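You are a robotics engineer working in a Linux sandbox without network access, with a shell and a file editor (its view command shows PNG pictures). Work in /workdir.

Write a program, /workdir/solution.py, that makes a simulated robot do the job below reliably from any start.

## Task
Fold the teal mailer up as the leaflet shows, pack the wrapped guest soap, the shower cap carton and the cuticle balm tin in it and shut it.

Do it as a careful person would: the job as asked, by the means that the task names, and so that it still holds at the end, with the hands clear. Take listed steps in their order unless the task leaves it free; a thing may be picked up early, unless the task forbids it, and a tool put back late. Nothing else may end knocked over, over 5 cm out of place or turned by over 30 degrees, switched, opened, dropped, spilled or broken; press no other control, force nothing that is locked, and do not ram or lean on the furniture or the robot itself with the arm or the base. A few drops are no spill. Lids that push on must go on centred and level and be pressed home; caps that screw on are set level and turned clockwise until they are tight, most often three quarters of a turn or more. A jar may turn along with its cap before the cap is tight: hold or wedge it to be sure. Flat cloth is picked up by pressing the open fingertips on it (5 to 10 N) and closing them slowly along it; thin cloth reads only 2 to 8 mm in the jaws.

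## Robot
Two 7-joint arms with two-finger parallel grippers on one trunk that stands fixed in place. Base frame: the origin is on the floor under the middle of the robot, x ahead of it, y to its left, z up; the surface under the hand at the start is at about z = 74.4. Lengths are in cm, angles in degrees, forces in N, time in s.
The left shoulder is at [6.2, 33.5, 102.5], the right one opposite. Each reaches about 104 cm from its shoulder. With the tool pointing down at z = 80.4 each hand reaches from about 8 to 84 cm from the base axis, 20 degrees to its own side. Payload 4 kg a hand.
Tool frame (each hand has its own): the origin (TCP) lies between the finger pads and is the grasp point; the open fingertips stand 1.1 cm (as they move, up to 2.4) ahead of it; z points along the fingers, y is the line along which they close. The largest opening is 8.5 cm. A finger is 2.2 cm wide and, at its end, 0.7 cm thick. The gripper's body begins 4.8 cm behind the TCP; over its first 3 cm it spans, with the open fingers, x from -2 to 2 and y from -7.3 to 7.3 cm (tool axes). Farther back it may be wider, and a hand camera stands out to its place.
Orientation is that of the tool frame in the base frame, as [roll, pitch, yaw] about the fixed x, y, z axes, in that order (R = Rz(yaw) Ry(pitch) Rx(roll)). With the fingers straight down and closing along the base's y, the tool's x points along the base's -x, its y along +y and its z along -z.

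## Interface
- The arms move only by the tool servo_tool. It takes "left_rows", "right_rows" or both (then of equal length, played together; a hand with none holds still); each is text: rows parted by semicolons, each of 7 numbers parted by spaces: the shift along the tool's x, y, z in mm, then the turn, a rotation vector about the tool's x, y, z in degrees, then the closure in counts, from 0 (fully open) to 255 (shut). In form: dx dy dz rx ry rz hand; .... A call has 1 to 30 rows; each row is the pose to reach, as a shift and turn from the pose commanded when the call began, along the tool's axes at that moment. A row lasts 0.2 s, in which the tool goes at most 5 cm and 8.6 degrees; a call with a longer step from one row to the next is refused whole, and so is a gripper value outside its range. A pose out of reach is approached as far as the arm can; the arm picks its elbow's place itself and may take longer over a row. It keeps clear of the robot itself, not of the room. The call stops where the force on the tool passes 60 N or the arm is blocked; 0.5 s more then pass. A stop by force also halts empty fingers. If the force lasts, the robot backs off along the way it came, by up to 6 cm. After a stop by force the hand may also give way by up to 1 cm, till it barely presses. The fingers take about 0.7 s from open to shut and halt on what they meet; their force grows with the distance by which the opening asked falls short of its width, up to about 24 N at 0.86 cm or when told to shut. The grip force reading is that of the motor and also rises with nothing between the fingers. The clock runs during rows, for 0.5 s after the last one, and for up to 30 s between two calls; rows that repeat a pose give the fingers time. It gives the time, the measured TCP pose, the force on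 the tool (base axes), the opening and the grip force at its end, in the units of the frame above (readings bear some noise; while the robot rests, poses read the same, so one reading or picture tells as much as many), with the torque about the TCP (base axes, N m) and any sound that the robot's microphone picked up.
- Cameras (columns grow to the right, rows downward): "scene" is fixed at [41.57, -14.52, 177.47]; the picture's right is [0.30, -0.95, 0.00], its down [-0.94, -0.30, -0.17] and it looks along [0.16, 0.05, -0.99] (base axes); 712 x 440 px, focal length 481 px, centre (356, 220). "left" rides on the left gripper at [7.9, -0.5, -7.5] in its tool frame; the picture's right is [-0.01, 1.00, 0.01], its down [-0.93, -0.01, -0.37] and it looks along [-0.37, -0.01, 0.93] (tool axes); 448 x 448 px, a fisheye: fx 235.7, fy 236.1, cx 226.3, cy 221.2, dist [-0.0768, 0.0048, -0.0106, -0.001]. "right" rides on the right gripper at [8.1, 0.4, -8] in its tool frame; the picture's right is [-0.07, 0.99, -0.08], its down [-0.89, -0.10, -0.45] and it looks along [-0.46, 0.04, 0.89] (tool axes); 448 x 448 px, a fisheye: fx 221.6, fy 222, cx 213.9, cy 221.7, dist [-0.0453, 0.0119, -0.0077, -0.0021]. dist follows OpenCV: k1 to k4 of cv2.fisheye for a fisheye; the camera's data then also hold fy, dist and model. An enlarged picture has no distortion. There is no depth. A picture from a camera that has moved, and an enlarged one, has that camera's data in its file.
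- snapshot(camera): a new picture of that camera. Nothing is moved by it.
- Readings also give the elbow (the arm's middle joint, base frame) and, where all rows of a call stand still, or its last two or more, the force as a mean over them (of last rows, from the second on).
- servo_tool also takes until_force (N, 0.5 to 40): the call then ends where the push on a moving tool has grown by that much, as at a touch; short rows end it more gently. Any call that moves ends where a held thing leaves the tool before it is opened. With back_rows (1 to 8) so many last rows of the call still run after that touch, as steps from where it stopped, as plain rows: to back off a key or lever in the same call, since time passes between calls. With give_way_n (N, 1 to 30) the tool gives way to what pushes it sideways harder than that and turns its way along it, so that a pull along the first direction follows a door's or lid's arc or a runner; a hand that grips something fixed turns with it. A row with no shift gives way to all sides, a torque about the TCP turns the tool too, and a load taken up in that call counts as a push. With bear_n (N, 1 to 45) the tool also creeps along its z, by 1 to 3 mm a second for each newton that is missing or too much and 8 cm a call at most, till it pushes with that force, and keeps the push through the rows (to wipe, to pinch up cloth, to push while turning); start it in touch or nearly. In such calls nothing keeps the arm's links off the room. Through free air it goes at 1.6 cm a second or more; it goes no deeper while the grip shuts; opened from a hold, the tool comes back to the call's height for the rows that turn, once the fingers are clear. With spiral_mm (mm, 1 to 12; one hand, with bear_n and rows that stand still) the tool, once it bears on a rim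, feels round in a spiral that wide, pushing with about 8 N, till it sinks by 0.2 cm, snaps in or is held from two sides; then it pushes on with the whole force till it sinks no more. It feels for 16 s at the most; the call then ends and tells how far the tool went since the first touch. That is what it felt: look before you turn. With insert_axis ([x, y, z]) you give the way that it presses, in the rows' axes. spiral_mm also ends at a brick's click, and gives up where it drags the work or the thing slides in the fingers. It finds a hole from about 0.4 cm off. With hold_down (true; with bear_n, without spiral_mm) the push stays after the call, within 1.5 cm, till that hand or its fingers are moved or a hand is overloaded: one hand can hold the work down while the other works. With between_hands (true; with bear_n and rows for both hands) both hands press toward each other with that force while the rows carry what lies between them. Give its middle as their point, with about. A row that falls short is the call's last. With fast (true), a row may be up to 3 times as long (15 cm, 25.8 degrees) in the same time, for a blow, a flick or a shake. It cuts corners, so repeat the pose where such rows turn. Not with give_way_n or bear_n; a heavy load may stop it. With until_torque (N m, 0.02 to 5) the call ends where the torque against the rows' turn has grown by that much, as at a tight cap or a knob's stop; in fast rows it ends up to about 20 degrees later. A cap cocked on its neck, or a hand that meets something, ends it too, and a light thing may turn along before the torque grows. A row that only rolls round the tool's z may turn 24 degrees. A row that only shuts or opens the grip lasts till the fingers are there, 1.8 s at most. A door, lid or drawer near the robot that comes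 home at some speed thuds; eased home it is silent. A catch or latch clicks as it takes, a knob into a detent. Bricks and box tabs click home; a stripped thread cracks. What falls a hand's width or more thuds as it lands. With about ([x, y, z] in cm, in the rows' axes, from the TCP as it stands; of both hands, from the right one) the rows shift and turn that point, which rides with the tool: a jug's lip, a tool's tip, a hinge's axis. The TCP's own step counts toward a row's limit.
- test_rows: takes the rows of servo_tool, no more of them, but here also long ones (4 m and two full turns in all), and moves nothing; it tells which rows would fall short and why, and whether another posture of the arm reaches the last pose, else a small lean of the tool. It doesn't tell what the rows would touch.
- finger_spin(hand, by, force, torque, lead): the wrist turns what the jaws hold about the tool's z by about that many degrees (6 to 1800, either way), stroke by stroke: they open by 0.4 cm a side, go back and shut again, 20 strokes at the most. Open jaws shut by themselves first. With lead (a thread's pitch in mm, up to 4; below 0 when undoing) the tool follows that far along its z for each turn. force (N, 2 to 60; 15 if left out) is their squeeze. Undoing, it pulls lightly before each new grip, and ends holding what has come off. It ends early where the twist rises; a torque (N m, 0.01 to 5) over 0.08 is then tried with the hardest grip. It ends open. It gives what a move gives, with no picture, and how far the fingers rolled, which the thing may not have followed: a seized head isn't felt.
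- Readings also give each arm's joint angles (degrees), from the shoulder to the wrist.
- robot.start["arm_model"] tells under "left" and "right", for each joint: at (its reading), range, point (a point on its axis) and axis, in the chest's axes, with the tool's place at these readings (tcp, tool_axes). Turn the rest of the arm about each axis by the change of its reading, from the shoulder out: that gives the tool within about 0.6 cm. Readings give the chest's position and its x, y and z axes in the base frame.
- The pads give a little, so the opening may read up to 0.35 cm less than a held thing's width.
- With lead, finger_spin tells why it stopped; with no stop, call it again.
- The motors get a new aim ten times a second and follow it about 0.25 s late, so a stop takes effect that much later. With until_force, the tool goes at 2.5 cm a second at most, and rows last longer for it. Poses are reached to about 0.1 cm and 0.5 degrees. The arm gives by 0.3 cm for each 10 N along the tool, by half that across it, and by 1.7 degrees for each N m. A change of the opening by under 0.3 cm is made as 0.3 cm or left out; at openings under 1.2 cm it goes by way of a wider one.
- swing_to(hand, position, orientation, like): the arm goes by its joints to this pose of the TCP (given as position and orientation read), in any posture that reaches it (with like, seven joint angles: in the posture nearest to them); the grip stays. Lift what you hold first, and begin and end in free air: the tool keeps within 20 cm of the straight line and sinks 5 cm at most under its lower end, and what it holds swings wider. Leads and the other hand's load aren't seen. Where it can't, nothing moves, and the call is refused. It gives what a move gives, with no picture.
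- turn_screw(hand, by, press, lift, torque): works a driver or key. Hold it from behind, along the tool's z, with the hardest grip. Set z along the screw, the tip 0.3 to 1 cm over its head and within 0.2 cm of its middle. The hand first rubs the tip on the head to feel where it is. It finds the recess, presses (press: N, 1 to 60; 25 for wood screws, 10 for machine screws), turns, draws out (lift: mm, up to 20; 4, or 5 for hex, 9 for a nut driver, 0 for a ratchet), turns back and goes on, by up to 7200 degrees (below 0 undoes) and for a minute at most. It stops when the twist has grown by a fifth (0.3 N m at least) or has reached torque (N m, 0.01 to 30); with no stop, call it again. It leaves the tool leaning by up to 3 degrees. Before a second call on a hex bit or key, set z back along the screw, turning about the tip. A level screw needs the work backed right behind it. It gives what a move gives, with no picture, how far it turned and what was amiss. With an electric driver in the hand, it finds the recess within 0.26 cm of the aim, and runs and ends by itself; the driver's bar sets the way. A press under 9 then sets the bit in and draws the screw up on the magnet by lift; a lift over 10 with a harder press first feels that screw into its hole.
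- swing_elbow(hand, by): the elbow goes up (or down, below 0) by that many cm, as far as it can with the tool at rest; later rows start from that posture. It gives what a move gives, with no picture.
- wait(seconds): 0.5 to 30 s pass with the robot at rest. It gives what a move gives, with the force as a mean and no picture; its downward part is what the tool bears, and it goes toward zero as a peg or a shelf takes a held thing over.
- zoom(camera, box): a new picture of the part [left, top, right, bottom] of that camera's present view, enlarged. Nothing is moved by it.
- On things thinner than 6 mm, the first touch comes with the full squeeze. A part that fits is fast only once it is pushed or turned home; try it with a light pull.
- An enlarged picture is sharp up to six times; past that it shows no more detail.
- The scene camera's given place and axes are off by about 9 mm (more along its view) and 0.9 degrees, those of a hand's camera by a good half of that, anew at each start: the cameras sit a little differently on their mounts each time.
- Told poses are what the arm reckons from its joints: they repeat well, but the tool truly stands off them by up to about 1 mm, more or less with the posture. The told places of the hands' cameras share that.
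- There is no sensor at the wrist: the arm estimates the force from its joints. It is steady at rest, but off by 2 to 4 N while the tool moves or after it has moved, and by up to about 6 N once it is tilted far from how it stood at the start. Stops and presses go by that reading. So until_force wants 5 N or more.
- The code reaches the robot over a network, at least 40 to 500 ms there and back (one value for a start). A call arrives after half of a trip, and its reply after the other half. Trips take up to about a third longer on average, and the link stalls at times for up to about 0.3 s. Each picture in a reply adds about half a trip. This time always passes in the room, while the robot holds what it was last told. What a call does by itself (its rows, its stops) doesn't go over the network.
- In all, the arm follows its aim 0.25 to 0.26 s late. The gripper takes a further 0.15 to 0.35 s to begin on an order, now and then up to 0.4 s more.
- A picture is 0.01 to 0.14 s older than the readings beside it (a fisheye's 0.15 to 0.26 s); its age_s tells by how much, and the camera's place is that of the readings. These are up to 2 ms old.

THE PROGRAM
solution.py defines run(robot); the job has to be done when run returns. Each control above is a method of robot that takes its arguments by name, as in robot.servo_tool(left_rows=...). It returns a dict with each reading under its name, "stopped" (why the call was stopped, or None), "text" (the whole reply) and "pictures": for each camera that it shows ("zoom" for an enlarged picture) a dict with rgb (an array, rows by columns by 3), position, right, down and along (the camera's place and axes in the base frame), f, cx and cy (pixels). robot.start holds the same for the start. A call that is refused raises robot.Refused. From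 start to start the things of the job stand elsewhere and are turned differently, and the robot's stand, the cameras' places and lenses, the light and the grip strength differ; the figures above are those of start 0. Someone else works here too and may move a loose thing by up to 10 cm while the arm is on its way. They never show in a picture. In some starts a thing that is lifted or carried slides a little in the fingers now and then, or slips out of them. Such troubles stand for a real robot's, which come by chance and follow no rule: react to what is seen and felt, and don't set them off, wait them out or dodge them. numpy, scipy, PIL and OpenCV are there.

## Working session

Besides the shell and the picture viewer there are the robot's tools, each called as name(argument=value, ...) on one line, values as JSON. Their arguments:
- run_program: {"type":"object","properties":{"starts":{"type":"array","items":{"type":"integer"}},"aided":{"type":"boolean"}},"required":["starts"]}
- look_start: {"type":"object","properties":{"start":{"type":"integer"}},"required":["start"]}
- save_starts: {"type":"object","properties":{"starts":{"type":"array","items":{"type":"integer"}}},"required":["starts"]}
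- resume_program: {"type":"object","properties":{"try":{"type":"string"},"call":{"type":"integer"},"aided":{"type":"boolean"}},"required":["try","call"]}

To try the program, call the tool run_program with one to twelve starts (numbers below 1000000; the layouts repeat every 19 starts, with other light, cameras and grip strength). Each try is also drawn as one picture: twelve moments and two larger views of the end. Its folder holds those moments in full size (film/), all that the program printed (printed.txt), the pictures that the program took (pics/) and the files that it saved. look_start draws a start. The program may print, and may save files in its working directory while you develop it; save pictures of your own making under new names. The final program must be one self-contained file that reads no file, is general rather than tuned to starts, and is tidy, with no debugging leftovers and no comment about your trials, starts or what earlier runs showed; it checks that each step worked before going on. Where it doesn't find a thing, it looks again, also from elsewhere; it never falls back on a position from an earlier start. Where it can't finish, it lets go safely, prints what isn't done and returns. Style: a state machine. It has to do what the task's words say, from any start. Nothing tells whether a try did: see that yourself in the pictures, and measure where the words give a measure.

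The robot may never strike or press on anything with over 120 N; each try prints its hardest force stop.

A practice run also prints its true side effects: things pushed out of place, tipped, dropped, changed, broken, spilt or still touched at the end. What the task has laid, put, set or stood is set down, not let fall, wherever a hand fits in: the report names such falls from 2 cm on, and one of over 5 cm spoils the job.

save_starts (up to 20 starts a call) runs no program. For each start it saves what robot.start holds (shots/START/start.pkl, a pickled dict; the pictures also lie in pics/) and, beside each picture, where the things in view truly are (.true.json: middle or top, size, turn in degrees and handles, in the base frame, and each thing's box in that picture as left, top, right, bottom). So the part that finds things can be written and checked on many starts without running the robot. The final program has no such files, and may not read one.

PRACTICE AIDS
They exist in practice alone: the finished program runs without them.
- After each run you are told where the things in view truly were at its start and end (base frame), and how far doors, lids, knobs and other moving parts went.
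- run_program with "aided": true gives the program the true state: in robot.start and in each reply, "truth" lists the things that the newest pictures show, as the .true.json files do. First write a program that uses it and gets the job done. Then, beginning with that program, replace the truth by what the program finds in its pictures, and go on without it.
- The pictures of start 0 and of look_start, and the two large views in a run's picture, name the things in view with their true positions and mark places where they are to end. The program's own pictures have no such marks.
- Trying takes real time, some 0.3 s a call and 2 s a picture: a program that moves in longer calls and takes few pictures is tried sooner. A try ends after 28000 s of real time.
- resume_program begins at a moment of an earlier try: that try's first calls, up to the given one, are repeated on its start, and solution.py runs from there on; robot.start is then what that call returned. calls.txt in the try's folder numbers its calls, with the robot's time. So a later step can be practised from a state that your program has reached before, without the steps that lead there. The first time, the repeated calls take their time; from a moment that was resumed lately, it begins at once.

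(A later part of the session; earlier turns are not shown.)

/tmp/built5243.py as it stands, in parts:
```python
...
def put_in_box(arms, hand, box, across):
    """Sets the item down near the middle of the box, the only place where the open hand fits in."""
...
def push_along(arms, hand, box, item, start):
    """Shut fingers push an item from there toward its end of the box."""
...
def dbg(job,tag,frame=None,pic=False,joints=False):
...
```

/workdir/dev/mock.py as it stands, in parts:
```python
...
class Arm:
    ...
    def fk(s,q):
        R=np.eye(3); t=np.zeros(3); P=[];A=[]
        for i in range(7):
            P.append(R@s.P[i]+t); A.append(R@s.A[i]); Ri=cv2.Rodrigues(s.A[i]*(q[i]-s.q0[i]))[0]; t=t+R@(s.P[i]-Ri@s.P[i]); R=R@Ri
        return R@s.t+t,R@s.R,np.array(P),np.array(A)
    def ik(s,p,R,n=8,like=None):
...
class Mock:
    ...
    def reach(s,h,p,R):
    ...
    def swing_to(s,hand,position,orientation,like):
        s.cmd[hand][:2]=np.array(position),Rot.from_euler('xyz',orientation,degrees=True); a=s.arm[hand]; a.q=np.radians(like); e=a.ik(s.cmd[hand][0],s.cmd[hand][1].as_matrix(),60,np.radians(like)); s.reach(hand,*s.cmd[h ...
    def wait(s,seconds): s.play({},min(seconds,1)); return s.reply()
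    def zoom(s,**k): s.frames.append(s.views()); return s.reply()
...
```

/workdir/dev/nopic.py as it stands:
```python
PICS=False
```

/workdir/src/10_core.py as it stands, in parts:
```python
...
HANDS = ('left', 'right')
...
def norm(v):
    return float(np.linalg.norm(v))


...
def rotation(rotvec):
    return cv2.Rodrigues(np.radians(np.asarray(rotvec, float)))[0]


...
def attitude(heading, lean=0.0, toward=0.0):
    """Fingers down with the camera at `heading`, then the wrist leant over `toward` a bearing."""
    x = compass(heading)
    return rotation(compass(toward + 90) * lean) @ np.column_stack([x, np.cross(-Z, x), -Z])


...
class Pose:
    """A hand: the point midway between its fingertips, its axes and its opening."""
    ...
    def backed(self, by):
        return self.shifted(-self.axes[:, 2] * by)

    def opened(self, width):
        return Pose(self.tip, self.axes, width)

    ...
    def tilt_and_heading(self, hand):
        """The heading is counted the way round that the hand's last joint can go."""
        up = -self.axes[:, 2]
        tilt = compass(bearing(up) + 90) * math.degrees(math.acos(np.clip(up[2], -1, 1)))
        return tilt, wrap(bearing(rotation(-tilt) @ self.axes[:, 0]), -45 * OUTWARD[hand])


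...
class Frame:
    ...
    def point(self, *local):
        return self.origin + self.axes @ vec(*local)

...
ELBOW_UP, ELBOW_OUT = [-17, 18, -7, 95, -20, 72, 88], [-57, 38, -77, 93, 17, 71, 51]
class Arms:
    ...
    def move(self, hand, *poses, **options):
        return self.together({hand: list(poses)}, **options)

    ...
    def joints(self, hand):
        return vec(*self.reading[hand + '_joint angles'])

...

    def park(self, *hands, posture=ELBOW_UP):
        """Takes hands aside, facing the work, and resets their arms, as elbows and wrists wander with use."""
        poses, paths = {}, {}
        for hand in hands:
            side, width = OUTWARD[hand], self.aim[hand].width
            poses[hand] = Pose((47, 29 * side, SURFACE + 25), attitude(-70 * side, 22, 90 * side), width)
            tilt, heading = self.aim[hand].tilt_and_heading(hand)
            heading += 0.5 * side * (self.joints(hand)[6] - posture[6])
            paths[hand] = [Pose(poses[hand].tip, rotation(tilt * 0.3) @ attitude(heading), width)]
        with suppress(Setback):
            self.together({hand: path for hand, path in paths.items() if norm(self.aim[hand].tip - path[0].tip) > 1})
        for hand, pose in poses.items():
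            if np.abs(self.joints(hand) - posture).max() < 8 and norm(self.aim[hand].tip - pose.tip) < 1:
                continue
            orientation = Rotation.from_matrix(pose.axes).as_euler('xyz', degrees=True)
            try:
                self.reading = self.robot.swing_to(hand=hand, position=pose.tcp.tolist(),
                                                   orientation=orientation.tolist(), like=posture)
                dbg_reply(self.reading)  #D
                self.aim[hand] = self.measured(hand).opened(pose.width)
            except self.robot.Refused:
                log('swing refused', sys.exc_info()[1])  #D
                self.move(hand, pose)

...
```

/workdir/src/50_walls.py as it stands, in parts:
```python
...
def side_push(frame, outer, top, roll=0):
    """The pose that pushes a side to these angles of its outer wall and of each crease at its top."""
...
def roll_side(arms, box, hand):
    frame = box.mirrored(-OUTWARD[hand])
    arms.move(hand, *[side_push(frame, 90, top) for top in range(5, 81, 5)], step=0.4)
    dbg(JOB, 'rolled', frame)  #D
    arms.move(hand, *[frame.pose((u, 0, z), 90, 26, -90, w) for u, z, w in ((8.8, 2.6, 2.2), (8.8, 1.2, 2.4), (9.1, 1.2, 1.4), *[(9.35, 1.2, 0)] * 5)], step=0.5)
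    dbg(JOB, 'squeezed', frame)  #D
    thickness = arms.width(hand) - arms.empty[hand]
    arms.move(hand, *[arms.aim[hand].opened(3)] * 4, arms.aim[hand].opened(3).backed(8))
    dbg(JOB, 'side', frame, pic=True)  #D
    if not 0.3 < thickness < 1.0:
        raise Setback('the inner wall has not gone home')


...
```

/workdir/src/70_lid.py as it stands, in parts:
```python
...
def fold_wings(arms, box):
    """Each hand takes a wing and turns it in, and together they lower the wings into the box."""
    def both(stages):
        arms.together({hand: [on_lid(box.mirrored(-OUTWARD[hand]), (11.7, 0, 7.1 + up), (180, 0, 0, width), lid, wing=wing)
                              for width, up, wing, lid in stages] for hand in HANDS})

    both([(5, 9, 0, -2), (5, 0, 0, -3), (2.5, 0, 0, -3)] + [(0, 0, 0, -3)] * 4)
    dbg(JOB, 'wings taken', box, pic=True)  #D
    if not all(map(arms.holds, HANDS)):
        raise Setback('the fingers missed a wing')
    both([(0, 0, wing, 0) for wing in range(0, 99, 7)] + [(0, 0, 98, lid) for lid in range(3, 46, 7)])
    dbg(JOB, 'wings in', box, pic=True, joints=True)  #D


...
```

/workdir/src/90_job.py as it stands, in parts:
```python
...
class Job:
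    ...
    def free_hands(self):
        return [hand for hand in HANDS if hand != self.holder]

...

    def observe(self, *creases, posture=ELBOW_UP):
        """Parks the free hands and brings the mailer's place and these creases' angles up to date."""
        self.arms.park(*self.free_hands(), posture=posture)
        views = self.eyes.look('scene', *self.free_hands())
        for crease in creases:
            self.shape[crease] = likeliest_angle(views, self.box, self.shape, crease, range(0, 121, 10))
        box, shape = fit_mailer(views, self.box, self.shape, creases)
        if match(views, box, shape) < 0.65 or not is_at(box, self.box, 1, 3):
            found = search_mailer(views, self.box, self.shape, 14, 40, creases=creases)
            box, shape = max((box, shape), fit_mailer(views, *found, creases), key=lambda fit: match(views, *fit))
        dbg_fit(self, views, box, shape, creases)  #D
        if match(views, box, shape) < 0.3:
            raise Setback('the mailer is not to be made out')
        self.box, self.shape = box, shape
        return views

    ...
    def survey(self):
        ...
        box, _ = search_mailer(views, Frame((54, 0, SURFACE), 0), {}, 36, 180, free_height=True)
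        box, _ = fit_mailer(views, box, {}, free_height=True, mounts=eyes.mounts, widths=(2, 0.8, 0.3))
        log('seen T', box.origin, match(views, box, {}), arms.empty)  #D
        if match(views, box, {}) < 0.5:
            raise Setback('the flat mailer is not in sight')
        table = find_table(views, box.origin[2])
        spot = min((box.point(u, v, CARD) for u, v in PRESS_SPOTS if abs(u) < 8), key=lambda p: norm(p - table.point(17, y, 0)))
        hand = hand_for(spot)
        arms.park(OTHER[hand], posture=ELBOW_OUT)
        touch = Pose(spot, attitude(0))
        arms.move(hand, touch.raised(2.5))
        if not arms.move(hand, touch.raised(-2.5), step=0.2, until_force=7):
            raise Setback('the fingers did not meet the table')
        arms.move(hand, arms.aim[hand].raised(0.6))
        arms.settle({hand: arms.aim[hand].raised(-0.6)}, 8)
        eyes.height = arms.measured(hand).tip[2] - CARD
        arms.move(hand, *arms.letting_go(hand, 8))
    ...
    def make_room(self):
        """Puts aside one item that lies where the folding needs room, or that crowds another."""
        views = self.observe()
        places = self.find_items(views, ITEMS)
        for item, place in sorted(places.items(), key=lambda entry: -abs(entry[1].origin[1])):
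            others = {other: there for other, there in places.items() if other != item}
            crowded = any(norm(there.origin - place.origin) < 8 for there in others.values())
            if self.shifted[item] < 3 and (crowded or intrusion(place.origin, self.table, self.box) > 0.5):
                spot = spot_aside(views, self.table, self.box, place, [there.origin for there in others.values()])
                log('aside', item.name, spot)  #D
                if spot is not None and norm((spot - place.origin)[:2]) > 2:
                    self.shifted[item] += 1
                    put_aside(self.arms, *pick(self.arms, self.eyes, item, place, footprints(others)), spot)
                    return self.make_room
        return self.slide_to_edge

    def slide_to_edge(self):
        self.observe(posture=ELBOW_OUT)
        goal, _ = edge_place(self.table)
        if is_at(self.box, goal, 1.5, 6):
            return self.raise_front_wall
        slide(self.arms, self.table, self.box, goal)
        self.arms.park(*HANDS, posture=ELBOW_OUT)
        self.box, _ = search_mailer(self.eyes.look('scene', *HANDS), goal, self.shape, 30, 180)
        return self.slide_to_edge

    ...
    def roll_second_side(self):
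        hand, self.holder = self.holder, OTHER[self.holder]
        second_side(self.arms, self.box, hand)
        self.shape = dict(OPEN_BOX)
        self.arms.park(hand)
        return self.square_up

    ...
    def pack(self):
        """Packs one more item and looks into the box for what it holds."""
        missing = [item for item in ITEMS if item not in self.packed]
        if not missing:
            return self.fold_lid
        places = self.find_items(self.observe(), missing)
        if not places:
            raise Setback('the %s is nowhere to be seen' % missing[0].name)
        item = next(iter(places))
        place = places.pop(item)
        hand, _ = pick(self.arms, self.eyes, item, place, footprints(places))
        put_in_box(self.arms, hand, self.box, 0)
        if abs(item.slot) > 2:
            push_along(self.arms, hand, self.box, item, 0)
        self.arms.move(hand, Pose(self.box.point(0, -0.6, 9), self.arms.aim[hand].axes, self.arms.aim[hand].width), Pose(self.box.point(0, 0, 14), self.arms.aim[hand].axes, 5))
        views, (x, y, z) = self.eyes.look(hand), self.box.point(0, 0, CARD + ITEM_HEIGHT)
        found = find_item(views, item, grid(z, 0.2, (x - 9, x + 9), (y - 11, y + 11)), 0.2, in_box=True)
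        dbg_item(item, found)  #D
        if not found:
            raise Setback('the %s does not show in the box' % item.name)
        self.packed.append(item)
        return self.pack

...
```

```bash
cd /workdir; python - <<'EOF'
s=open('dev/K').read()
s=s.replace("c['n']=0\n","c['n']=0; c['keep']=dict(c)\n",1)
s=s.replace("for k,c in r.items()))","for k,c in ((k,c['keep']) for k,c in r.items())))")
s=s.replace("'out':[-57,38,-77,93,17,71,51]}","'out':[-57,38,-77,93,17,71,51],'far':[-70,55,-98,93,33,78,32]}")
s=s.replace("    if not t: continue","    if not t or (len(sys.argv)>1 and t[0].startswith(('item','seen'))): continue")
open('dev/K','w').write(s)
EOF
dev/K x| cut -c1-200; dev/KK 19 out 7
```

```text
9 l slid .. slid up sp11 j6:48 y15-37 z127 | mid sp11 j6:50 y21-44 z126 | out sp10 j6:46 y25-53 z124 | far sp9 j6:40 y28-60 z120
10 r slid .. slid up sp10 j6:43 y17-36 z122 | mid sp10 j6:42 y22-44 z122 | out sp10 j6:38 y26-53 z119 | far sp10 j6:33 y29-59 z116
11 l over .. free up sp15 j6:48 y11-37 z115 | mid sp10 j6:51 y14-44 z121 | out sp12 j6:50 y18-54 z124 | far sp25 j6:42 y15-61 z125
12 r over .. free up sp8 j6:46 y24-37 z131 | mid sp8 j6:49 y31-44 z131 | out sp7 j6:48 y37-54 z129 | far sp7 j6:41 y42-61 z126
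13 l back over .. fit up sp30 j7:28 y26-42 z126 | mid sp14 j6:51 y31-46 z125 | out sp25 j6:49 y22-56 z117 | far sp19 j6:41 y44-62 z108
14 r back over .. back up up sp9 j6:49 y29-41 z123 | mid sp9 j6:52 y36-49 z122 | out sp8 j6:51 y42-56 z118 | far sp7 j6:43 y46-62 z114
15 r == turn_ears_i .. back ear up sp10 j6:52 y32-37 z134 | mid sp9 j6:55 y36-44 z132 | out sp10 j6:54 y40-55 z128 | far sp9 j6:45 y46-61 z121
16 l back ear .. ears up sp27 j7:0 y20-52 z118 | mid sp21 j2:48 y27-61 z112 | out sp18 j2:35 y26-67 z102 | far sp25 j2:25 y34-68 z95
17 l == turn_ears_i .. side up sp15 j5:2 y11-59 z116 | mid sp13 j2:38 y32-71 z105 | out sp28 j2:26 y15-73 z96 | far sp37 j2:20 y9-73 z92
18 r back ear .. ears up sp27 j7:0 y20-52 z118 | mid sp21 j2:48 y27-61 z112 | out sp18 j2:35 y26-67 z102 | far sp25 j2:25 y34-68 z95
19 r under .. side up sp12 j5:7 y10-54 z126 | mid sp32 j7:0 y36-72 z78 E8.2 | out sp11 j2:41 y24-73 z107 | far sp14 j2:40 y9-73 z106
20 r under .. == pack up sp14 j6:51 y32-53 z123 | mid sp11 j6:55 y36-54 z122 | out sp10 j6:53 y39-55 z121 | far sp10 j6:44 y45-61 z116
25 l wings taken .. released up sp14 j6:26 y5-36 z129 | mid sp22 j6:24 y2-43 z127 | out sp34 j7:1 y16-52 z124 | far sp22 j6:15 y24-58 z120
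26 r wings taken .. released up sp14 j6:26 y5-36 z129 | mid sp22 j6:24 y2-43 z127 | out sp34 j7:1 y16-52 z124 | far sp22 j6:15 y24-58 z120
27 r tuck taken .. tuck free up sp9 j6:34 y34-49 z113 | mid sp9 j2:33 y41-63 z101 | out sp8 j2:11 y48-69 z85 | far sp8 j2:0 y53-68 z78
28 l rim .. shut up sp5 j6:50 y30-37 z132 | mid sp5 j6:53 y37-45 z130 | out sp7 j6:50 y43-55 z125 | far sp6 j6:41 y47-60 z118
29 r tuck under .. pressed up sp12 j6:35 y7-37 z125 | mid sp11 j7:32 y11-44 z126 | out sp11 j7:12 y14-54 z125 | far sp13 j7:0 y16-60 z124
fit 
== roll_first_side 
-70 48 -72 116 -1 32 31 | 16 -62 131
-72 79 -64 124 -8 10 31 | 18 -72 111
under 
-59 74 -66 131 -13 -10 27 | 26 -68 115
raised 
-45 68 -67 134 -19 -22 22 | 33 -61 119
-66 59 -67 129 -16 4 25 | 20 -66 125
-41 43 -58 123 1 13 39 | 27 -52 133
-19 46 -53 111 20 27 53 | 34 -43 132
-12 50 -47 111 22 20 51 | 37 -40 130
upright 
held 
-23 44 -57 110 18 32 54 | 32 -45 133
-47 44 -60 124 -2 13 38 | 25 -54 133
-65 63 -65 129 -15 2 29 | 21 -67 122
-49 69 -66 133 -19 -19 26 | 31 -63 118
raised 
-43 70 -67 134 -20 -25 24 | 34 -60 118
-40 74 -66 133 -18 -29 24 | 36 -60 115
-15 48 -52 129 -45 -29 27 | 36 -42 131
19 39 -29 117 -97 -34 66 | 31 -25 135
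rolled 
19 42 -27 117 -91 -33 61 | 33 -24 134
19 43 -26 118 -88 -33 58 | 33 -24 133
  ! sound: a click
squeezed 
18 32 -32 120 -106 -35 72 | 27 -27 138
side 
-39 86 -139 95 -111 -117 175 | 38 -61 106
```

```bash
cd /workdir; python - <<'EOF'
import re
s=open('dev/mock.py').read()
s=s.replace("a=s.arm[hand]; a.q=np.radians(like); e=a.ik(s.cmd[hand][0],s.cmd[hand][1].as_matrix(),60,np.radians(like)); s.reach(hand,*s.cmd[hand][:2]);","a=s.arm[hand]; q0=a.q.copy(); a.q=np.radians(like); e=a.ik(s.cmd[hand][0],s.cmd[hand][1].as_matrix(),60,np.radians(like)); s.swung(hand,q0,a.q); s.reach(hand,*s.cmd[hand][:2]);")
s=s.replace("    def wait(s,","""    def swung(s,h,q0,q1):
        P=np.array([s.arm[h].fk(q)[0] for q in np.linspace(q0,q1,12)]); dev=np.linalg.norm(P[:,None]-np.linspace(P[0],P[-1],20),axis=2).min(1).max(); sink=min(P[0,2],P[-1,2])-P[:,2].min()
        if dev>15 or sink>3: s.warn[h[0]+':swing']='dev%.0f sink%.0f %s'%(dev,sink,np.round(np.degrees(q0)).astype(int))
    def wait(s,""")
open('dev/mock.py','w').write(s)
s=open('src/10_core.py').read()
s=re.sub(r"ELBOW_UP, ELBOW_OUT = .*","ELBOW_UP = [-17, 18, -7, 95, -20, 72, 88]\nELBOW_OUT = [-57, 38, -77, 93, 17, 71, 51]\nELBOW_WIDE = [-70, 55, -98, 93, 33, 78, 32]",s)
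s=s.replace("def park(self, *hands, posture=ELBOW_UP):","def park(self, *hands, posture=ELBOW_OUT):")
open('src/10_core.py','w').write(s)
s=open('src/90_job.py').read()
s=s.replace("def observe(self, *creases, posture=ELBOW_UP):","def observe(self, *creases):").replace("self.arms.park(*self.free_hands(), posture=posture)","self.arms.park(*self.free_hands())").replace(", posture=ELBOW_OUT)",")").replace("self.observe(posture=ELBOW_OUT)","self.observe()")
s=s.replace("""        put_in_box(self.arms, hand, self.box, 0)
        if abs(item.slot) > 2:
            push_along(self.arms, hand, self.box, item, 0)""","""        start = float(np.clip(item.slot, -2.6, 2.2))
        put_in_box(self.arms, hand, self.box, start)
        if item.slot != start:
            push_along(self.arms, hand, self.box, item, start)""")
open('src/90_job.py','w').write(s)
s=open('src/70_lid.py').read()
s=s.replace("    arms.park(hand)\n","    arms.park(hand, posture=ELBOW_UP)\n").replace("    both([(5, 9, 0, -2),","    arms.park(*HANDS, posture=ELBOW_WIDE)\n    both([(5, 9, 0, -2),")
open('src/70_lid.py','w').write(s)
EOF
cp src/10_core.py /tmp/core_blend.py
(dev/M all.py "layout=17,muc=.27,quiet=2" > /tmp/a.txt) & sleep 3
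python - <<'EOF'
s=open('/workdir/src/10_core.py').read()
s=s.replace("""            tilt, heading = self.aim[hand].tilt_and_heading(hand)
            heading += 0.5 * side * (self.joints(hand)[6] - posture[6])
            paths[hand] = [Pose(poses[hand].tip, rotation(tilt * 0.3) @ attitude(heading), width)]
""","""            paths[hand] = [Pose(poses[hand].tip, self.aim[hand].axes, width)]
""")
open('/workdir/src/10_core.py','w').write(s)
EOF
dev/M all.py "layout=17,muc=.27,quiet=2" > /tmp/b.txt; wait; cat /tmp/a.txt | dev/F; echo; cat /tmp/b.txt | dev/F
```

```text
seen T [51.9  2.8 74.9] 0.9918781725888325 {'left': 3.0132031707802074e-11, 'right': 0.0} WARN {'l:swing': 'dev4 sink3 [ -6  17 -15  94   5  69 122]'}
aside cuticle balm tin [57.  33.  74.8] 
aside shower cap carton [ 58.  -41.   74.8] 
aside wrapped guest soap [ 65.  -36.   74.8] 
fit #189 t=239 r=47 [50.8 -0. 74.8] -91.5 match 0.68  WARN {'r:swing': 'dev33 sink0 [ -39   19  -58  100 -160  -64  144]'}
== square_up #200 WARN {'l:j5': 171.7, 'l:swing': 'dev32 sink0 [ -19   12  -30  100 -172  -61  151]'}
shut #312 t=424 |M[0.1 0.9 0.1] 0 0 bw=86 fw=83 llw=88 l=95 rlw=88 tf=83 wra[ 3.7 -0.1 1.1] -4 sho[-6.3 0. 1.1] -11 cut[-1.2 -0.2 1. ] 83 
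fit #319 t=428 r=77 [57.9 -0.1 74.8] -89.6 match 0.99 lid=90 tuck=90  WARN {'l:swing': 'dev5 sink4 [ 0 16 -2 94 -5 70 70]', 'r:swing': 'dev5 sink5 [ 11  19   9  90  -3  76 -12]'}
The mailer is folded, packed and shut.

seen T [51.9  2.8 74.9] 0.9918781725888325 {'left': 3.0132031707802074e-11, 'right': 0.0} WARN {'l:j7': 167.1}
aside cuticle balm tin [57.  33.  74.8] 
aside shower cap carton [ 58.  -41.   74.8] 
aside wrapped guest soap [ 65.  -36.   74.8] 
fit #189 t=237 r=47 [50.7 -0. 74.8] -91.5 match 0.68  WARN {'r:j5': 173.5, 'r:j7': 167.7, 'r:swing': 'dev29 sink0 [ -48    0  -56  119 -173  -35  168]'}
== square_up #200 WARN {'l:j5': 175.0, 'l:j7': 170.3, 'l:swing': 'dev27 sink0 [  14   -1    6  120 -175  -35  170]'}
tuck taken #295 t=380  WARN {'r:spin': 54.4}
rim #301 t=388  WARN {'l:spin': 53.4}
shut #312 t=417 |M[0.1 0.9 0.1] 0 0 bw=86 fw=83 llw=88 l=95 rlw=88 tf=83 wra[3.2 0.1 1.1] 0 sho[-5.9 0.1 1.1] -7 cut[-0.9 -0.2 1. ] 87 
fit #319 t=420 r=76 [57.9 -0.1 74.8] -89.6 match 0.99 lid=90 tuck=90  WARN {'l:swing': 'dev4 sink3 [-17  18 -11  95 -15  71 102]', 'r:swing': 'dev7 sink7 [ 21  28  26  80 -11  89 -84]'}
The mailer is folded, packed and shut.
```

```bash
cd /workdir; cp /tmp/core_blend.py src/10_core.py; python - <<'EOF'
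s=open('/workdir/src/50_walls.py').read()
s=s.replace("""    arms.move(hand, *[arms.aim[hand].opened(3)] * 4, arms.aim[hand].opened(3).backed(8))
    dbg(JOB, 'side'""","""    unwinding = [Pose(frame.point(u, -3, z), side_push(frame, 90, 0).axes, 3) for u, z in ((11, 9), (22, 6))]
    arms.move(hand, *[arms.aim[hand].opened(3)] * 4, arms.aim[hand].opened(3).backed(8), *unwinding)
    dbg(JOB, 'side'""")
open('/workdir/src/50_walls.py','w').write(s)
EOF
(dev/M all.py "layout=10,muc=.27,quiet=2" > /tmp/a.txt) & sleep 3
dev/M all.py "layout=0,muc=.27,quiet=2" > /tmp/b.txt; wait; cat /tmp/a.txt | dev/F; echo; cat /tmp/b.txt | dev/F
```

```text
seen T [ 53. -24.  74.] 0.9593406593406594 {'left': 3.01320312917966e-11, 'right': 0.0} WARN {'l:swing': 'dev7 sink7 [ 26  17  28  96  -8  69 142]', 'r:swing': 'dev6 sink6 [ 20  17  19  95  -6  69 -84]'}
aside shower cap carton [ 68.  -53.   74.1] 
aside cuticle balm tin [66.  29.  74.1] 
shut #315 t=421 |M[0.1 0.9 0.1] 0 0 bw=86 fw=83 llw=88 l=95 rlw=88 tf=83 wra[ 4. -0.3 1.1] -5 sho[-6.4 -0.3 1.1] -11 cut[-1. -0.3 1.1] 19 
fit #322 t=425 r=74 [58.1 -0.1 74.1] -90.1 match 0.97 lid=90 tuck=90  WARN {'l:swing': 'dev5 sink4 [ 0 16 -2 94 -5 70 69]', 'r:swing': 'dev5 sink5 [ 12  19   9  90  -3  76 -12]'}
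The mailer is folded, packed and shut.

seen T [ 50.8 -11.2  74.4] 0.9704329461457233 {'left': 3.0132031131145014e-11, 'right': 0.0} WARN {'l:swing': 'dev4 sink4 [ -6  17 -15  94   5  69 125]', 'r:swing': 'dev8 sink8 [ 36  19  41  96 -13  70 -73]'}
aside wrapped guest soap [ 60.  -40.   74.4] 
== square_up #168 WARN {'l:swing': 'dev12 sink10 [ 49  19  73 105 -37  71  -3]'}
pack: the cuticle balm tin does not show in the box
SETBACK the cuticle balm tin does not show in the box #256 t=337  
pack: the cuticle balm tin is not to be found from close by
SETBACK the cuticle balm tin is not to be found from close by #285 t=354  
pack: the cuticle balm tin is not to be found from close by
SETBACK the cuticle balm tin is not to be found from close by #314 t=372  
fold_lid: the fingers missed a wing
SETBACK the fingers missed a wing #376 t=424  
fold_lid: the fingers missed a wing
SETBACK the fingers missed a wing #389 t=435  
fold_lid: the fingers missed a wing
SETBACK the fingers missed a wing #402 t=446  
fold_lid: the fingers missed a wing
SETBACK the fingers missed a wing #415 t=457  
Not done: shutting the mailer.
```

```bash
cd /workdir; cat > dev/MA <<'EOF'
#!/bin/bash
# MA "layouts" "extra kwargs" : replica batch, logs in /tmp/ml
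mkdir -p /tmp/ml; rm -f /tmp/ml/*; rm -rf /tmp/srcsnap; cp -r /workdir/src /tmp/srcsnap
echo $1 | tr ' ' '\n' | SRC=/tmp/srcsnap xargs -P 2 -I{} sh -c "nice /workdir/dev/M ${3:-all.py} 'layout={},muc=.27,$2' > /tmp/ml/{}.txt 2>&1"
EOF
cat > dev/MS <<'EOF'
#!/bin/bash
for f in $(ls /tmp/ml | sort -n); do echo "## $f $(grep -c '^aside.*\[' /tmp/ml/$f) aside $(grep -c '^slid' /tmp/ml/$f) slides"; sed -E "s/'.:swing': 'dev1?[0-9] sink[0-9] [^']*',? ?//g; s/WARN \{\}//" /tmp/ml/$f | grep -E "WARN|SETBACK|Not done|^shut|Error|aside.*None" | sed -E 's/^(shut).*(llw=.*)>>.*/\1 \2/; s/^([^#|]*)[#|].*WARN/\1 WARN/; s/(SETBACK[^#]*)#.*/\1/' | cut -c1-170; done
EOF
chmod +x dev/MA dev/MS; sed -i "s#glob.glob('/workdir/src/\*.py')#glob.glob(os.environ.get('SRC','/workdir/src')+'/*.py')#" dev/M; dev/B nopic.py; (dev/MA "$(seq 0 18)" "" > /dev/null 2>&1 &)
```

```text
(no output)
```

run_program(starts=[17,10,1], aided=true)

```text
start 17: the program ran to its end; ended at 461 s after 249 calls; force stops 1, the hardest at 71 N; side effects: none; picture: runs/037_start17/film.png
truly, at the start (base frame, cm): teal mailer middle [51.9, 2.8, 74.9], turned -97.0 degrees; wrapped guest soap middle [64.2, -23.4, 75.7], turned -145.0 degrees; teal mailer inside top [52.3, 2.8, 75.0], turned -97.0 degrees; shower cap carton middle [40.5, -25.9, 75.7], turned -27.0 degrees; cuticle balm tin middle [47.4, 33.3, 75.6], turned -134.0 degrees; teal mailer right inner wall middle [49.7, -15.8, 74.9], turned to 0.0 degrees (shut 90.0, open 0.0); teal mailer right wall top middle [50.1, -12.7, 74.9], turned to 0.0 degrees (shut 90.0, open 0.0); teal mailer right outer wall middle [50.4, -9.6, 74.9], turned to -0.0 degrees (shut 90.0, open 0.0); teal mailer left front ear middle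 [45.1, 15.5, 74.9], turned to -0.0 degrees (shut 90.0, open 0.0); teal mailer right back ear middle [58.8, -9.9, 74.9], turned to 0.0 degrees (shut 90.0, open 0.0); teal mailer right front ear middle [42.3, -7.9, 74.9], turned to -0.0 degrees (shut 90.0, open 0.0); teal mailer left outer wall middle [53.4, 15.2, 74.9], turned to -0.0 degrees (shut 90.0, open 0.0); teal mailer left wall top middle [53.8, 18.3, 74.9], turned to 0.0 degrees (shut 90.0, open 0.0); teal mailer front wall middle [43.5, 3.8, 74.9], turned to 0.0 degrees (shut 90.0, open 0.0); teal mailer left inner wall middle [54.2, 21.4, 74.9], turned to 0.0 degrees (shut 90.0, open 0.0); teal mailer right lid wing middle [67.6, -10.1, 74.9], turned to 0.0 degrees (shut 90.0, open 0.0)
truly, at the end (base frame, cm): teal mailer middle [49.3, 0.3, 79.0], turned -94.0 degrees; wrapped guest soap middle [66.3, -34.7, 75.7], turned -144.0 degrees; teal mailer inside top [49.7, 0.3, 78.8], turned -94.0 degrees; shower cap carton middle [57.2, -42.0, 75.7], turned -27.0 degrees; cuticle balm tin middle [57.3, 32.7, 75.6], turned -134.0 degrees; teal mailer left front ear middle [46.7, 12.3, 85.9], turned to 14.5 degrees (shut 90.0, open 0.0); teal mailer right front ear middle [44.5, -11.2, 85.9], turned to 4.0 degrees (shut 90.0, open 0.0); teal mailer right inner wall middle [51.3, -15.5, 82.0], turned to 42.5 degrees (shut 90.0, open 0.0); teal mailer left inner wall middle [52.9, 16.9, 81.2], turned to 47.4 degrees (shut 90.0, open 0.0); teal mailer right wall top middle [49.1, -15.2, 79.9], turned to 35.3 degrees (shut 90.0, open 0.0); teal mailer left wall top middle [50.7, 15.9, 79.3], turned to 19.9 degrees (shut 90.0, open 0.0); teal mailer left outer wall middle [50.3, 12.8, 79.1], turned to 3.0 degrees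 (shut 90.0, open 0.0); teal mailer right outer wall middle [48.8, -12.1, 79.4], turned to 10.9 degrees (shut 90.0, open 0.0); teal mailer right back ear middle [55.1, -9.6, 77.4], turned to 86.9 degrees (shut 90.0, open 0.0); teal mailer left back ear middle [56.5, 9.3, 77.4], turned to 87.1 degrees (shut 90.0, open 0.0); teal mailer front wall middle [45.2, 0.6, 86.0], turned to 36.2 degrees (shut 90.0, open 0.0)
truly, parts that move: teal mailer right inner wall turns from 90 (shut) to 0 (open) degrees: 0 at the start, 0 to 108.1 on the way, 42.5 at the end; teal mailer right wall top turns from 90 (shut) to 0 (open) degrees: 0 at the start, 0 to 94.8 on the way, 35.3 at the end; teal mailer right outer wall turns from 90 (shut) to 0 (open) degrees: -0 at the start, -0.4 to 90 on the way, 10.9 at the end; teal mailer left front ear turns from 90 (shut) to 0 (open) degrees: -0 at the start, -0 to 171.4 on the way, 14.5 at the end; teal mailer right back ear turns from 90 (shut) to 0 (open) degrees: 0 at the start, -2.1 to 172 on the way, 86.9 at the end; teal mailer right front ear turns from 90 (shut) to 0 (open) degrees: -0 at the start, -2.6 to 171.8 on the way, 4 at the end; teal mailer left outer wall turns from 90 (shut) to 0 (open) degrees: -0 at the start, -10.7 to 90.6 on the way, 3 at the end; teal mailer left wall top turns from 90 (shut) to 0 (open) degrees: 0 at the start, -0.1 to 22.7 on the way, 19.9 at the end
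roll_second_side: an arm was stopped: stopped in row 5 (left hand): the force on the tool passed its limit at 71 N (the readings are from after the stop); the commanded pose is now the measured one
roll_second_side: row 1 steps farther than a row can; nothing moved
roll_second_side: row 1 steps farther than a row can; nothing moved
roll_second_side: row 1 steps farther than a row can; nothing moved
Not done: folding the mailer up, packing the wrapped guest soap, packing the shower cap carton, packing the cuticle balm tin, shutting the mailer.

start 10: the program ran to its end; ended at 505 s after 249 calls; force stops 0; side effects: gk cap broken; picture: runs/037_start10/film.png
truly, at the start (base frame, cm): teal mailer middle [53.0, -24.0, 74.2], turned -118.0 degrees; wrapped guest soap middle [53.0, -57.9, 74.9], turned -144.0 degrees; teal mailer inside top [53.4, -24.2, 74.3], turned -118.0 degrees; shower cap carton middle [67.5, -48.5, 74.9], turned -130.0 degrees; cuticle balm tin middle [62.0, 13.7, 74.9], turned 164.0 degrees; teal mailer right back ear middle [54.8, -38.4, 74.2], turned to 0.0 degrees (shut 90.0, open 0.0); teal mailer right lid wing middle [62.9, -41.7, 74.2], turned to 0.0 degrees (shut 90.0, open 0.0); teal mailer right inner wall middle [44.2, -40.5, 74.2], turned to 0.0 degrees (shut 90.0, open 0.0); teal mailer right wall top middle [45.7, -37.8, 74.2], turned to 0.0 degrees (shut 90.0, open 0.0); teal mailer right outer wall middle [47.1, -35.0, 74.2], turned to 0.0 degrees (shut 90.0, open 0.0); teal mailer lid middle [67.9, -32.0, 74.2], turned to -0.0 degrees (shut 90.0, open 0.0); teal mailer back wall middle [60.6, -28.0, 74.2], turned to -0.0 degrees (shut 90.0, open 0.0); teal mailer right front ear middle [40.1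, -30.5, 74.2], turned to -0.0 degrees (shut 90.0, open 0.0); teal mailer tuck flap middle [75.1, -35.8, 74.2], turned to -0.0 degrees (shut 90.0, open 0.0); teal mailer left front ear middle [51.3, -9.7, 74.2], turned to -0.0 degrees (shut 90.0, open 0.0); teal mailer front wall middle [45.6, -20.0, 74.2], turned to 0.0 degrees (shut 90.0, open 0.0)
truly, at the end (base frame, cm): teal mailer middle [56.7, -1.9, 74.2], turned -63.0 degrees; teal mailer inside top [57.0, -1.7, 74.3], turned -63.0 degrees; shower cap carton middle [67.1, -54.1, 74.9], turned -130.0 degrees; cuticle balm tin middle [66.5, 28.6, 74.9], turned 163.0 degrees; teal mailer left lid wing middle [62.5, 13.2, 83.7], turned to 10.1 degrees (shut 90.0, open 0.0); teal mailer right front ear middle [54.2, -13.2, 77.4], turned to 98.1 degrees (shut 90.0, open 0.0); teal mailer right inner wall middle [60.7, -9.8, 83.3], turned to 1.4 degrees (shut 90.0, open 0.0); teal mailer left inner wall middle [48.3, 14.8, 74.8], turned to 0.9 degrees (shut 90.0, open 0.0); teal mailer right wall top middle [60.8, -10.1, 80.2], turned to 1.4 degrees (shut 90.0, open 0.0); teal mailer left wall top middle [49.7, 12.1, 74.5], turned to 1.1 degrees (shut 90.0, open 0.0); teal mailer left back ear middle [57.0, 9.1, 77.8], turned to 82.1 degrees (shut 90.0, open 0.0); teal mailer right outer wall middle [60.9, -10.3, 77.1], turned to 93.3 degrees (shut 90.0, open 0.0); teal mailer left outer wall middle [51.1, 9.3, 74.3], turned to 3.2 degrees (shut 90.0, open 0.0); teal mailer left front ear middle [45.5, 4.1, 77.3], turned to 66.8 degrees (shut 90.0, open 0.0); teal mailer front wall middle [49.3, -5.6, 75.2], turned to 21.3 degrees (shut 90.0, open 0.0); teal mailer tuck flap middle [71.7, 5.7, 89.9], turned to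 0.1 degrees (shut 90.0, open 0.0)
truly, parts that move: teal mailer right back ear turns from 90 (shut) to 0 (open) degrees: 0 at the start, -1.3 to 172 on the way, 99.4 at the end; teal mailer right lid wing turns from 90 (shut) to 0 (open) degrees: 0 at the start, 0 to 0.5 on the way, 0.5 at the end; teal mailer right inner wall turns from 90 (shut) to 0 (open) degrees: 0 at the start, 0 to 5 on the way, 1.4 at the end; teal mailer right wall top turns from 90 (shut) to 0 (open) degrees: 0 at the start, 0 to 5.5 on the way, 1.4 at the end; teal mailer right outer wall turns from 90 (shut) to 0 (open) degrees: 0 at the start, -0.5 to 163.8 on the way, 93.3 at the end; teal mailer lid turns from 90 (shut) to 0 (open) degrees: -0 at the start, -2.1 to 0.3 on the way, -0.7 at the end; teal mailer back wall turns from 90 (shut) to 0 (open) degrees: -0 at the start, -0.1 to 73.6 on the way, 55 at the end; teal mailer right front ear turns from 90 (shut) to 0 (open) degrees: -0 at the start, -0 to 171 on the way, 98.1 at the end
roll_first_side: the inner wall has not gone home
roll_first_side: the fingers missed the front wall
roll_first_side: the fingers missed the front wall
roll_first_side: the fingers missed the front wall
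Not done: folding the mailer up, packing the wrapped guest soap, packing the shower cap carton, packing the cuticle balm tin, shutting the mailer.

start 1: the program ran to its end; ended at 605 s after 363 calls; force stops 1, the hardest at 68 N; side effects: none; picture: runs/037_start1/film.png
truly, at the start (base frame, cm): teal mailer middle [52.4, -5.7, 73.8], turned 156.0 degrees; wrapped guest soap middle [32.3, -37.4, 74.6], turned -119.0 degrees; teal mailer inside top [52.3, -6.0, 73.9], turned 156.0 degrees; shower cap carton middle [67.2, 17.6, 74.5], turned 81.0 degrees; cuticle balm tin middle [52.2, -43.2, 74.6], turned -55.0 degrees; teal mailer right front ear middle [45.0, 6.7, 73.8], turned to -0.0 degrees (shut 90.0, open 0.0); teal mailer front wall middle [55.9, 2.1, 73.8], turned to 0.0 degrees (shut 90.0, open 0.0); teal mailer tuck flap middle [42.3, -28.5, 73.8], turned to -0.0 degrees (shut 90.0, open 0.0); teal mailer right outer wall middle [41.0, -0.6, 73.8], turned to -0.0 degrees (shut 90.0, open 0.0); teal mailer left lid wing middle [55.5, -25.7, 73.8], turned to 0.0 degrees (shut 90.0, open 0.0); teal mailer right wall top middle [38.2, 0.7, 73.8], turned to -0.0 degrees (shut 90.0, open 0.0); teal mailer lid middle [45.6, -21.1, 73.8], turned to -0.0 degrees (shut 90.0, open 0.0); teal mailer left front ear middle [66.6, -2.8, 73.8], turned to -0.0 degrees (shut 90.0, open 0.0); teal mailer right inner wall middle [35.3, 1.9, 73.8], turned to -0.0 degrees (shut 90.0, open 0.0); teal mailer left outer wall middle [63.9, -10.7, 73.8], turned to -0.0 degrees (shut 90.0, open 0.0); teal mailer right back ear middle [38.3, -8.5, 73.8], turned to 0.0 degrees (shut 90.0, open 0.0)
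truly, at the end (base frame, cm): teal mailer middle [50.3, -3.3, 77.9], turned -88.0 degrees; wrapped guest soap middle [34.1, -46.7, 74.6], turned -120.0 degrees; teal mailer inside top [50.7, -3.3, 77.6], turned -88.0 degrees; shower cap carton middle [67.2, 17.6, 74.5], turned 81.0 degrees; cuticle balm tin middle [52.2, -43.2, 74.6], turned -55.0 degrees; teal mailer right front ear middle [48.8, -12.1, 84.9], turned to 103.5 degrees (shut 90.0, open 0.0); teal mailer right inner wall middle [53.3, -18.9, 80.2], turned to 45.9 degrees (shut 90.0, open 0.0); teal mailer right wall top middle [51.2, -18.8, 78.2], turned to 41.5 degrees (shut 90.0, open 0.0); teal mailer left front ear middle [46.4, 8.3, 84.7], turned to 16.3 degrees (shut 90.0, open 0.0); teal mailer left inner wall middle [53.0, 12.4, 80.9], turned to 56.8 degrees (shut 90.0, open 0.0); teal mailer right outer wall middle [50.8, -15.8, 77.9], turned to 2.6 degrees (shut 90.0, open 0.0); teal mailer left wall top middle [50.9, 12.1, 78.9], turned to 19.9 degrees (shut 90.0, open 0.0); teal mailer left outer wall middle [50.4, 9.1, 78.3], turned to 13.5 degrees (shut 90.0, open 0.0); teal mailer front wall middle [46.1, -3.5, 84.8], turned to 36.5 degrees (shut 90.0, open 0.0); teal mailer right back ear middle [57.2, -12.6, 76.3], turned to 86.6 degrees (shut 90.0, open 0.0); teal mailer left back ear middle [56.6, 6.4, 76.3], turned to 86.3 degrees (shut 90.0, open 0.0)
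truly, parts that move: teal mailer right front ear turns from 90 (shut) to 0 (open) degrees: -0 at the start, -0 to 172 on the way, 103.5 at the end; teal mailer front wall turns from 90 (shut) to 0 (open) degrees: 0 at the start, -49.1 to 134.5 on the way, 36.5 at the end; teal mailer tuck flap turns from 90 (shut) to 0 (open) degrees: -0 at the start, -0 to 0.1 on the way, 0.1 at the end; teal mailer right outer wall turns from 90 (shut) to 0 (open) degrees: -0 at the start, -15.8 to 90 on the way, 2.6 at the end; teal mailer left lid wing turns from 90 (shut) to 0 (open) degrees: 0 at the start, 0 to 8.4 on the way, 1 at the end; teal mailer right wall top turns from 90 (shut) to 0 (open) degrees: -0 at the start, -0 to 101.1 on the way, 41.5 at the end; teal mailer lid turns from 90 (shut) to 0 (open) degrees: -0 at the start, -0.8 to 1.6 on the way, -0.8 at the end; teal mailer left front ear turns from 90 (shut) to 0 (open) degrees: -0 at the start, -3.1 to 172 on the way, 16.3 at the end
make_room: the shower cap carton is not to be found from close by
make_room: the shower cap carton is not to be found from close by
make_room: the shower cap carton is not to be found from close by
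roll_second_side: an arm was stopped: stopped in row 5 (left hand): the force on the tool passed its limit at 68 N (the readings are from after the stop); the commanded pose is now the measured one
roll_second_side: row 1 steps farther than a row can; nothing moved
roll_second_side: row 1 steps farther than a row can; nothing moved
roll_second_side: row 1 steps farther than a row can; nothing moved
Not done: folding the mailer up, packing the wrapped guest soap, packing the shower cap carton, packing the cuticle balm tin, shutting the mailer.
```

```bash
cd /workdir; cat runs/037_start17/log.txt | dev/F | cut -c1-210 | head -70
```

```text
== survey #0
seen T [52.   2.7 75.1] 0.9689067201604814 {'left': 0.0, 'right': 0.0}
  ! stopped in row 18 (left hand): the force on the tool changed by as much as was asked; the commanded pose now lies on the row's line, as far along as the tool got
T 74.68 [35.8  0.  74.7] -3 {'scene': array([ 0.2,  0.2, -1.9,  0.2, -0.7, -0.8]), 'left': array([-0.4, -0.4,  1.1, -0.2,  0.4, -0.7]), 'right': array([ 0.7,  0.1, -0.1,  0.5, -0.2, -0. ])}
fit #23 t=42 r=40 [52.1 2.7 74.7] -96.6 match 0.96 |M[-0. -0.2 0.2] -0.4
== make_room #23
fit #29 t=49 r=47 [52.1 2.7 74.7] -96.6 match 0.96 |M[-0.1 -0.2 0.2] -0.4
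  item wrapped [ 64.6 -23.4] 37 score 0.24 err [0.4 0. ] 2
  item shower  [ 40.6 -26.2] 153 score 0.19 err [ 0.1 -0.3] -0
  item cuticle [47.4 33.4] 41 score 0.30 err [0.  0.1] -5
aside cuticle balm tin [57.  33.  74.7]
  item cuticle [47.2 33.4] -12 score 0.48 err [-0.2  0.1] -58
  item cuticle [47.2 33.4] -34 score 0.33 err [-0.2  0.1] -80
gripped #38 t=63 |l[-30. -8.5 0.5] F[ 0 -1 -2] w3.73 |r[32.1 -1.4 24.7] F[-2 0 -1] w0.00 |M[-0.1 -0.2 0.2] -0 0
== make_room #43
fit #49 t=76 r=74 [52.1 2.7 74.7] -96.6 match 0.97 |M[-0. -0.2 0.2] -0.4
  item wrapped [ 64.6 -23.4] 37 score 0.24 err [0.4 0. ] 2
  item shower  [ 40.6 -26.2] 152 score 0.19 err [ 0.1 -0.3] -1
  item cuticle [57.4 32.6] -45 score 0.51 err [ 0.1 -0.1] 89
aside shower cap carton [ 57.  -42.   74.7]
  item shower  [ 40.4 -26.2] 153 score 0.22 err [-0.1 -0.3] -0
  item shower  [ 40.2 -26.2] 153 score 0.23 err [-0.3 -0.3] -0
gripped #58 t=91 |l[-25.5 -8.1 24.6] F[ 1 -2 0] w5.02 |r[30.1 -8.4 0.5] F[ 0 0 -1] w3.37 |M[-0. -0.2 0.2] -0 0
== make_room #63
fit #69 t=106 r=100 [52.1 2.7 74.7] -96.6 match 0.98 |M[-0. -0.2 0.2] -0.4
  item wrapped [ 64.6 -23.4] 37 score 0.24 err [0.4 0. ] 2
  item shower  [ 57.4 -41.8] 152 score 0.19 err [0.2 0.2] -1
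  item cuticle [57.4 33. ] -43 score 0.51 err [0.1 0.3] -89
aside wrapped guest soap [ 66.  -35.   74.7]
  item wrapped [ 64.4 -23.8] 35 score 0.28 err [ 0.2 -0.4] 0
  item wrapped [ 64.2 -23.8] 36 score 0.29 err [ 0.  -0.4] 1
gripped #78 t=119 |l[-25.5 -8.1 24.6] F[ 0 -1 -2] w5.02 |r[24.8 15. 0.6] F[ 1 -2 -2] w4.49 |M[-0. -0.2 0.2] -0 0
== make_room #83
fit #89 t=133 r=123 [52.1 2.7 74.7] -96.6 match 0.97 |M[-0.1 -0.2 0.2] -0.4
  item wrapped [ 66.6 -35. ] 37 score 0.25 err [ 0.3 -0.3] 1
  item shower  [ 57.4 -41.8] 152 score 0.20 err [0.2 0.2] -1
  item cuticle [57.4 33. ] -41 score 0.51 err [0.1 0.3] -87
== slide_to_edge #89
fit #93 t=136 r=129 [52.1 2.7 74.7] -96.6 match 0.97 |M[-0.1 -0.2 0.2] -0.4
slid #100 t=149 |l[-17.6 -0.9 10.3] F[ 0 1 -1] w0.00 |r[ 8. 8. 10.4] F[ 0 -1 0] w0.00 |M[ 1.2 -1. 0.2] 4 0
== slide_to_edge #107
fit #111 t=160 r=160 [ 41.7 -10.9 74.7] -134.0 match 0.90 |M[-0.2 -0.2 0.2] -0.0
slid #117 t=170 |l[-13.2 -2.1 10.3] F[ 1 0 -1] w0.00 |r[ 6.9 14.1 10.3] F[ 1 -1 -1] w0.00 |M[-0.1 -0.3 0.2] 0 0
== slide_to_edge #124
fit #128 t=180 r=189 [ 43.1 -10.5 74.7] -138.0 match 0.89 |M[-0.1 -0.2 0.2] 0.0
== raise_front_wall #128
over #132 t=189 |l[ 6.6 -13.1 0.4] F[ 3 -1 -2] w0.00[ 16 57 -24 143 27 -49 36] |r[1. 3. 0.7] F[-1 -3 16] w7.23[ -4 51 -24 98 -4 47 -58] |M[-0.1 -0.2 0.2] 0 0
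up #134 t=196 |l[ 7.3 -3. 3.4] F[ 2 -4 1] w0.00[ 16 52 -31 126 27 -27 25] |r[1. 3.1 0.7] F[-1 -2 16] w7.23[ -4 51 -24 98 -4 47 -58] |M[-0.1 -0.2 0.2] 0 0 fw=135
  ! stopped in row 4 (right hand): the held thing left the tool; the commanded pose is now the measured one
free #137 t=201 |l[ 6. -12. 9.] F[ 1 0 -1] w0.00 |r[1. 3. 8.8] F[-1 1 -1] w7.00 |M[-0.1 -0.2 0.2] 0 0 fw=67
fit #144 t=213 r=222 [ 43.2 -10.6 74.7] -137.9 match 0.88 front=67 |M[-0.1 -0.3 0.2] -0.1 fw=67
== raise_back_wall #144
back over #151 t=231 |l[-4. 14.4 10.5] F[ 4 -2 2] w0.20 |r[ 6.4 20.6 0.4] F[-3 0 12] w0.00 |M[0.1 9.9 3.9] -1 141 fw=-51 llw=1 l=1
back up #154 t=239 |l[-4.2 -6.6 3.2] F[ 2 -2 0] w0.20 |r[27.9 10.1 11.9] F[-2 1 -2] w0.00 |M[0. 0. 0.3] 0 0 bw=55 fw=69
fit #160 t=247 r=286 [51. -0. 74.7] -89.6 match 0.79 back=54 |M[-0. -0. 0.3] -0.4 bw=54 fw=85 llw=1
== turn_ears_in #164
back ear #167 t=266 |l[5.6 7.2 2.3] F[ 0 -2 0] w0.00 |r[-4.3 -5.7 3.3] F[2 1 0] w0.20 |M[0. 0. 0.3] 0 0 bw=31 fw=89 llw=1
front ear #169 t=273 |l[ 5.9 -3.8 2.7] F[ 0 0 -2] w0.00 |r[-4.2 -5.7 3.3] F[2 0 0] w0.20 |M[ 0. -0.1 0.3] 0 0 bw=43 fw=89
ears #170 t=275 |l[14.7 -3.5 10.2] F[-1 -1 -1] w0.00 |r[-4.3 -5.7 3.3] F[3 1 0] w0.20 |M[0. 0. 0.2] 0 0 bw=43 fw=89
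fit #175 t=280 r=360 [51.1 -0.1 74.7] -89.4 match 0.73 back=42 |M[-0.1 -0.1 0.3] -0.6 bw=43 fw=89
== turn_ears_in #179
back ear #182 t=298 |l[-4.1 -5.6 3.4] F[-2 -1 -2] w0.20 |r[5.6 7. 2.2] F[-1 0 0] w0.00 |M[-0.2 -0.1 0.3] 0 0 bw=26 fw=90
front ear #184 t=305 |l[-4.1 -5.6 3.4] F[ 0 -2 -1] w0.20 |r[ 5.9 -4. 2.6] F[-2 2 -1] w0.00 |M[-0.1 -0.2 0.3] 0 0 bw=41 fw=89
ears #185 t=308 |l[-4.1 -5.6 3.4] F[ 1 -2 0] w0.20 |r[14.5 -3.7 10.2] F[-1 0 -1] w0.00 |M[-0.1 -0.1 0.3] 0 0 bw=41 fw=89
fit #190 t=312 r=434 [51.1 0.1 74.7] -90.5 match 0.83 back=41 |M[ 0. -0.2 0.3] 0.5 bw=41 fw=89
== roll_first_side #190
under #192 t=318 |l[-5.5 -6.8 4.8] F[ 2 -3 2] w0.20 |r[17.4 -0.6 6.1] F[-2 1 -1] w0.00 |M[-0.8 -0.3 3.5] -1 20 fw=70
raised #193 t=321 |l[-4.1 -6.7 3.2] F[ 0 -2 0] w0.20 |r[10.3 -0.7 9.2] F[-2 0 -2] w0.00 |M[-0.2 -0.2 0.3] 0 0 fw=69
upright #197 t=335 |l[8.2 1.8 6.9] F[ 0 -3 -1] w8.50 |r[-4.4 -5.7 3.2] F[-1 -1 -1] w0.20 |M[ 0.1 -0.1 0.2] -1 0 fw=90 llw=12 l=3
held #199 t=337 |l[8.1 1.9 6.2] F[ 0 -2 8] w8.50 |r[-4.4 -5.7 3.2] F[ 1 0 -1] w0.20 |M[ 0.1 -0.2 0.2] -1 0 bw=92 fw=91 llw=6
```

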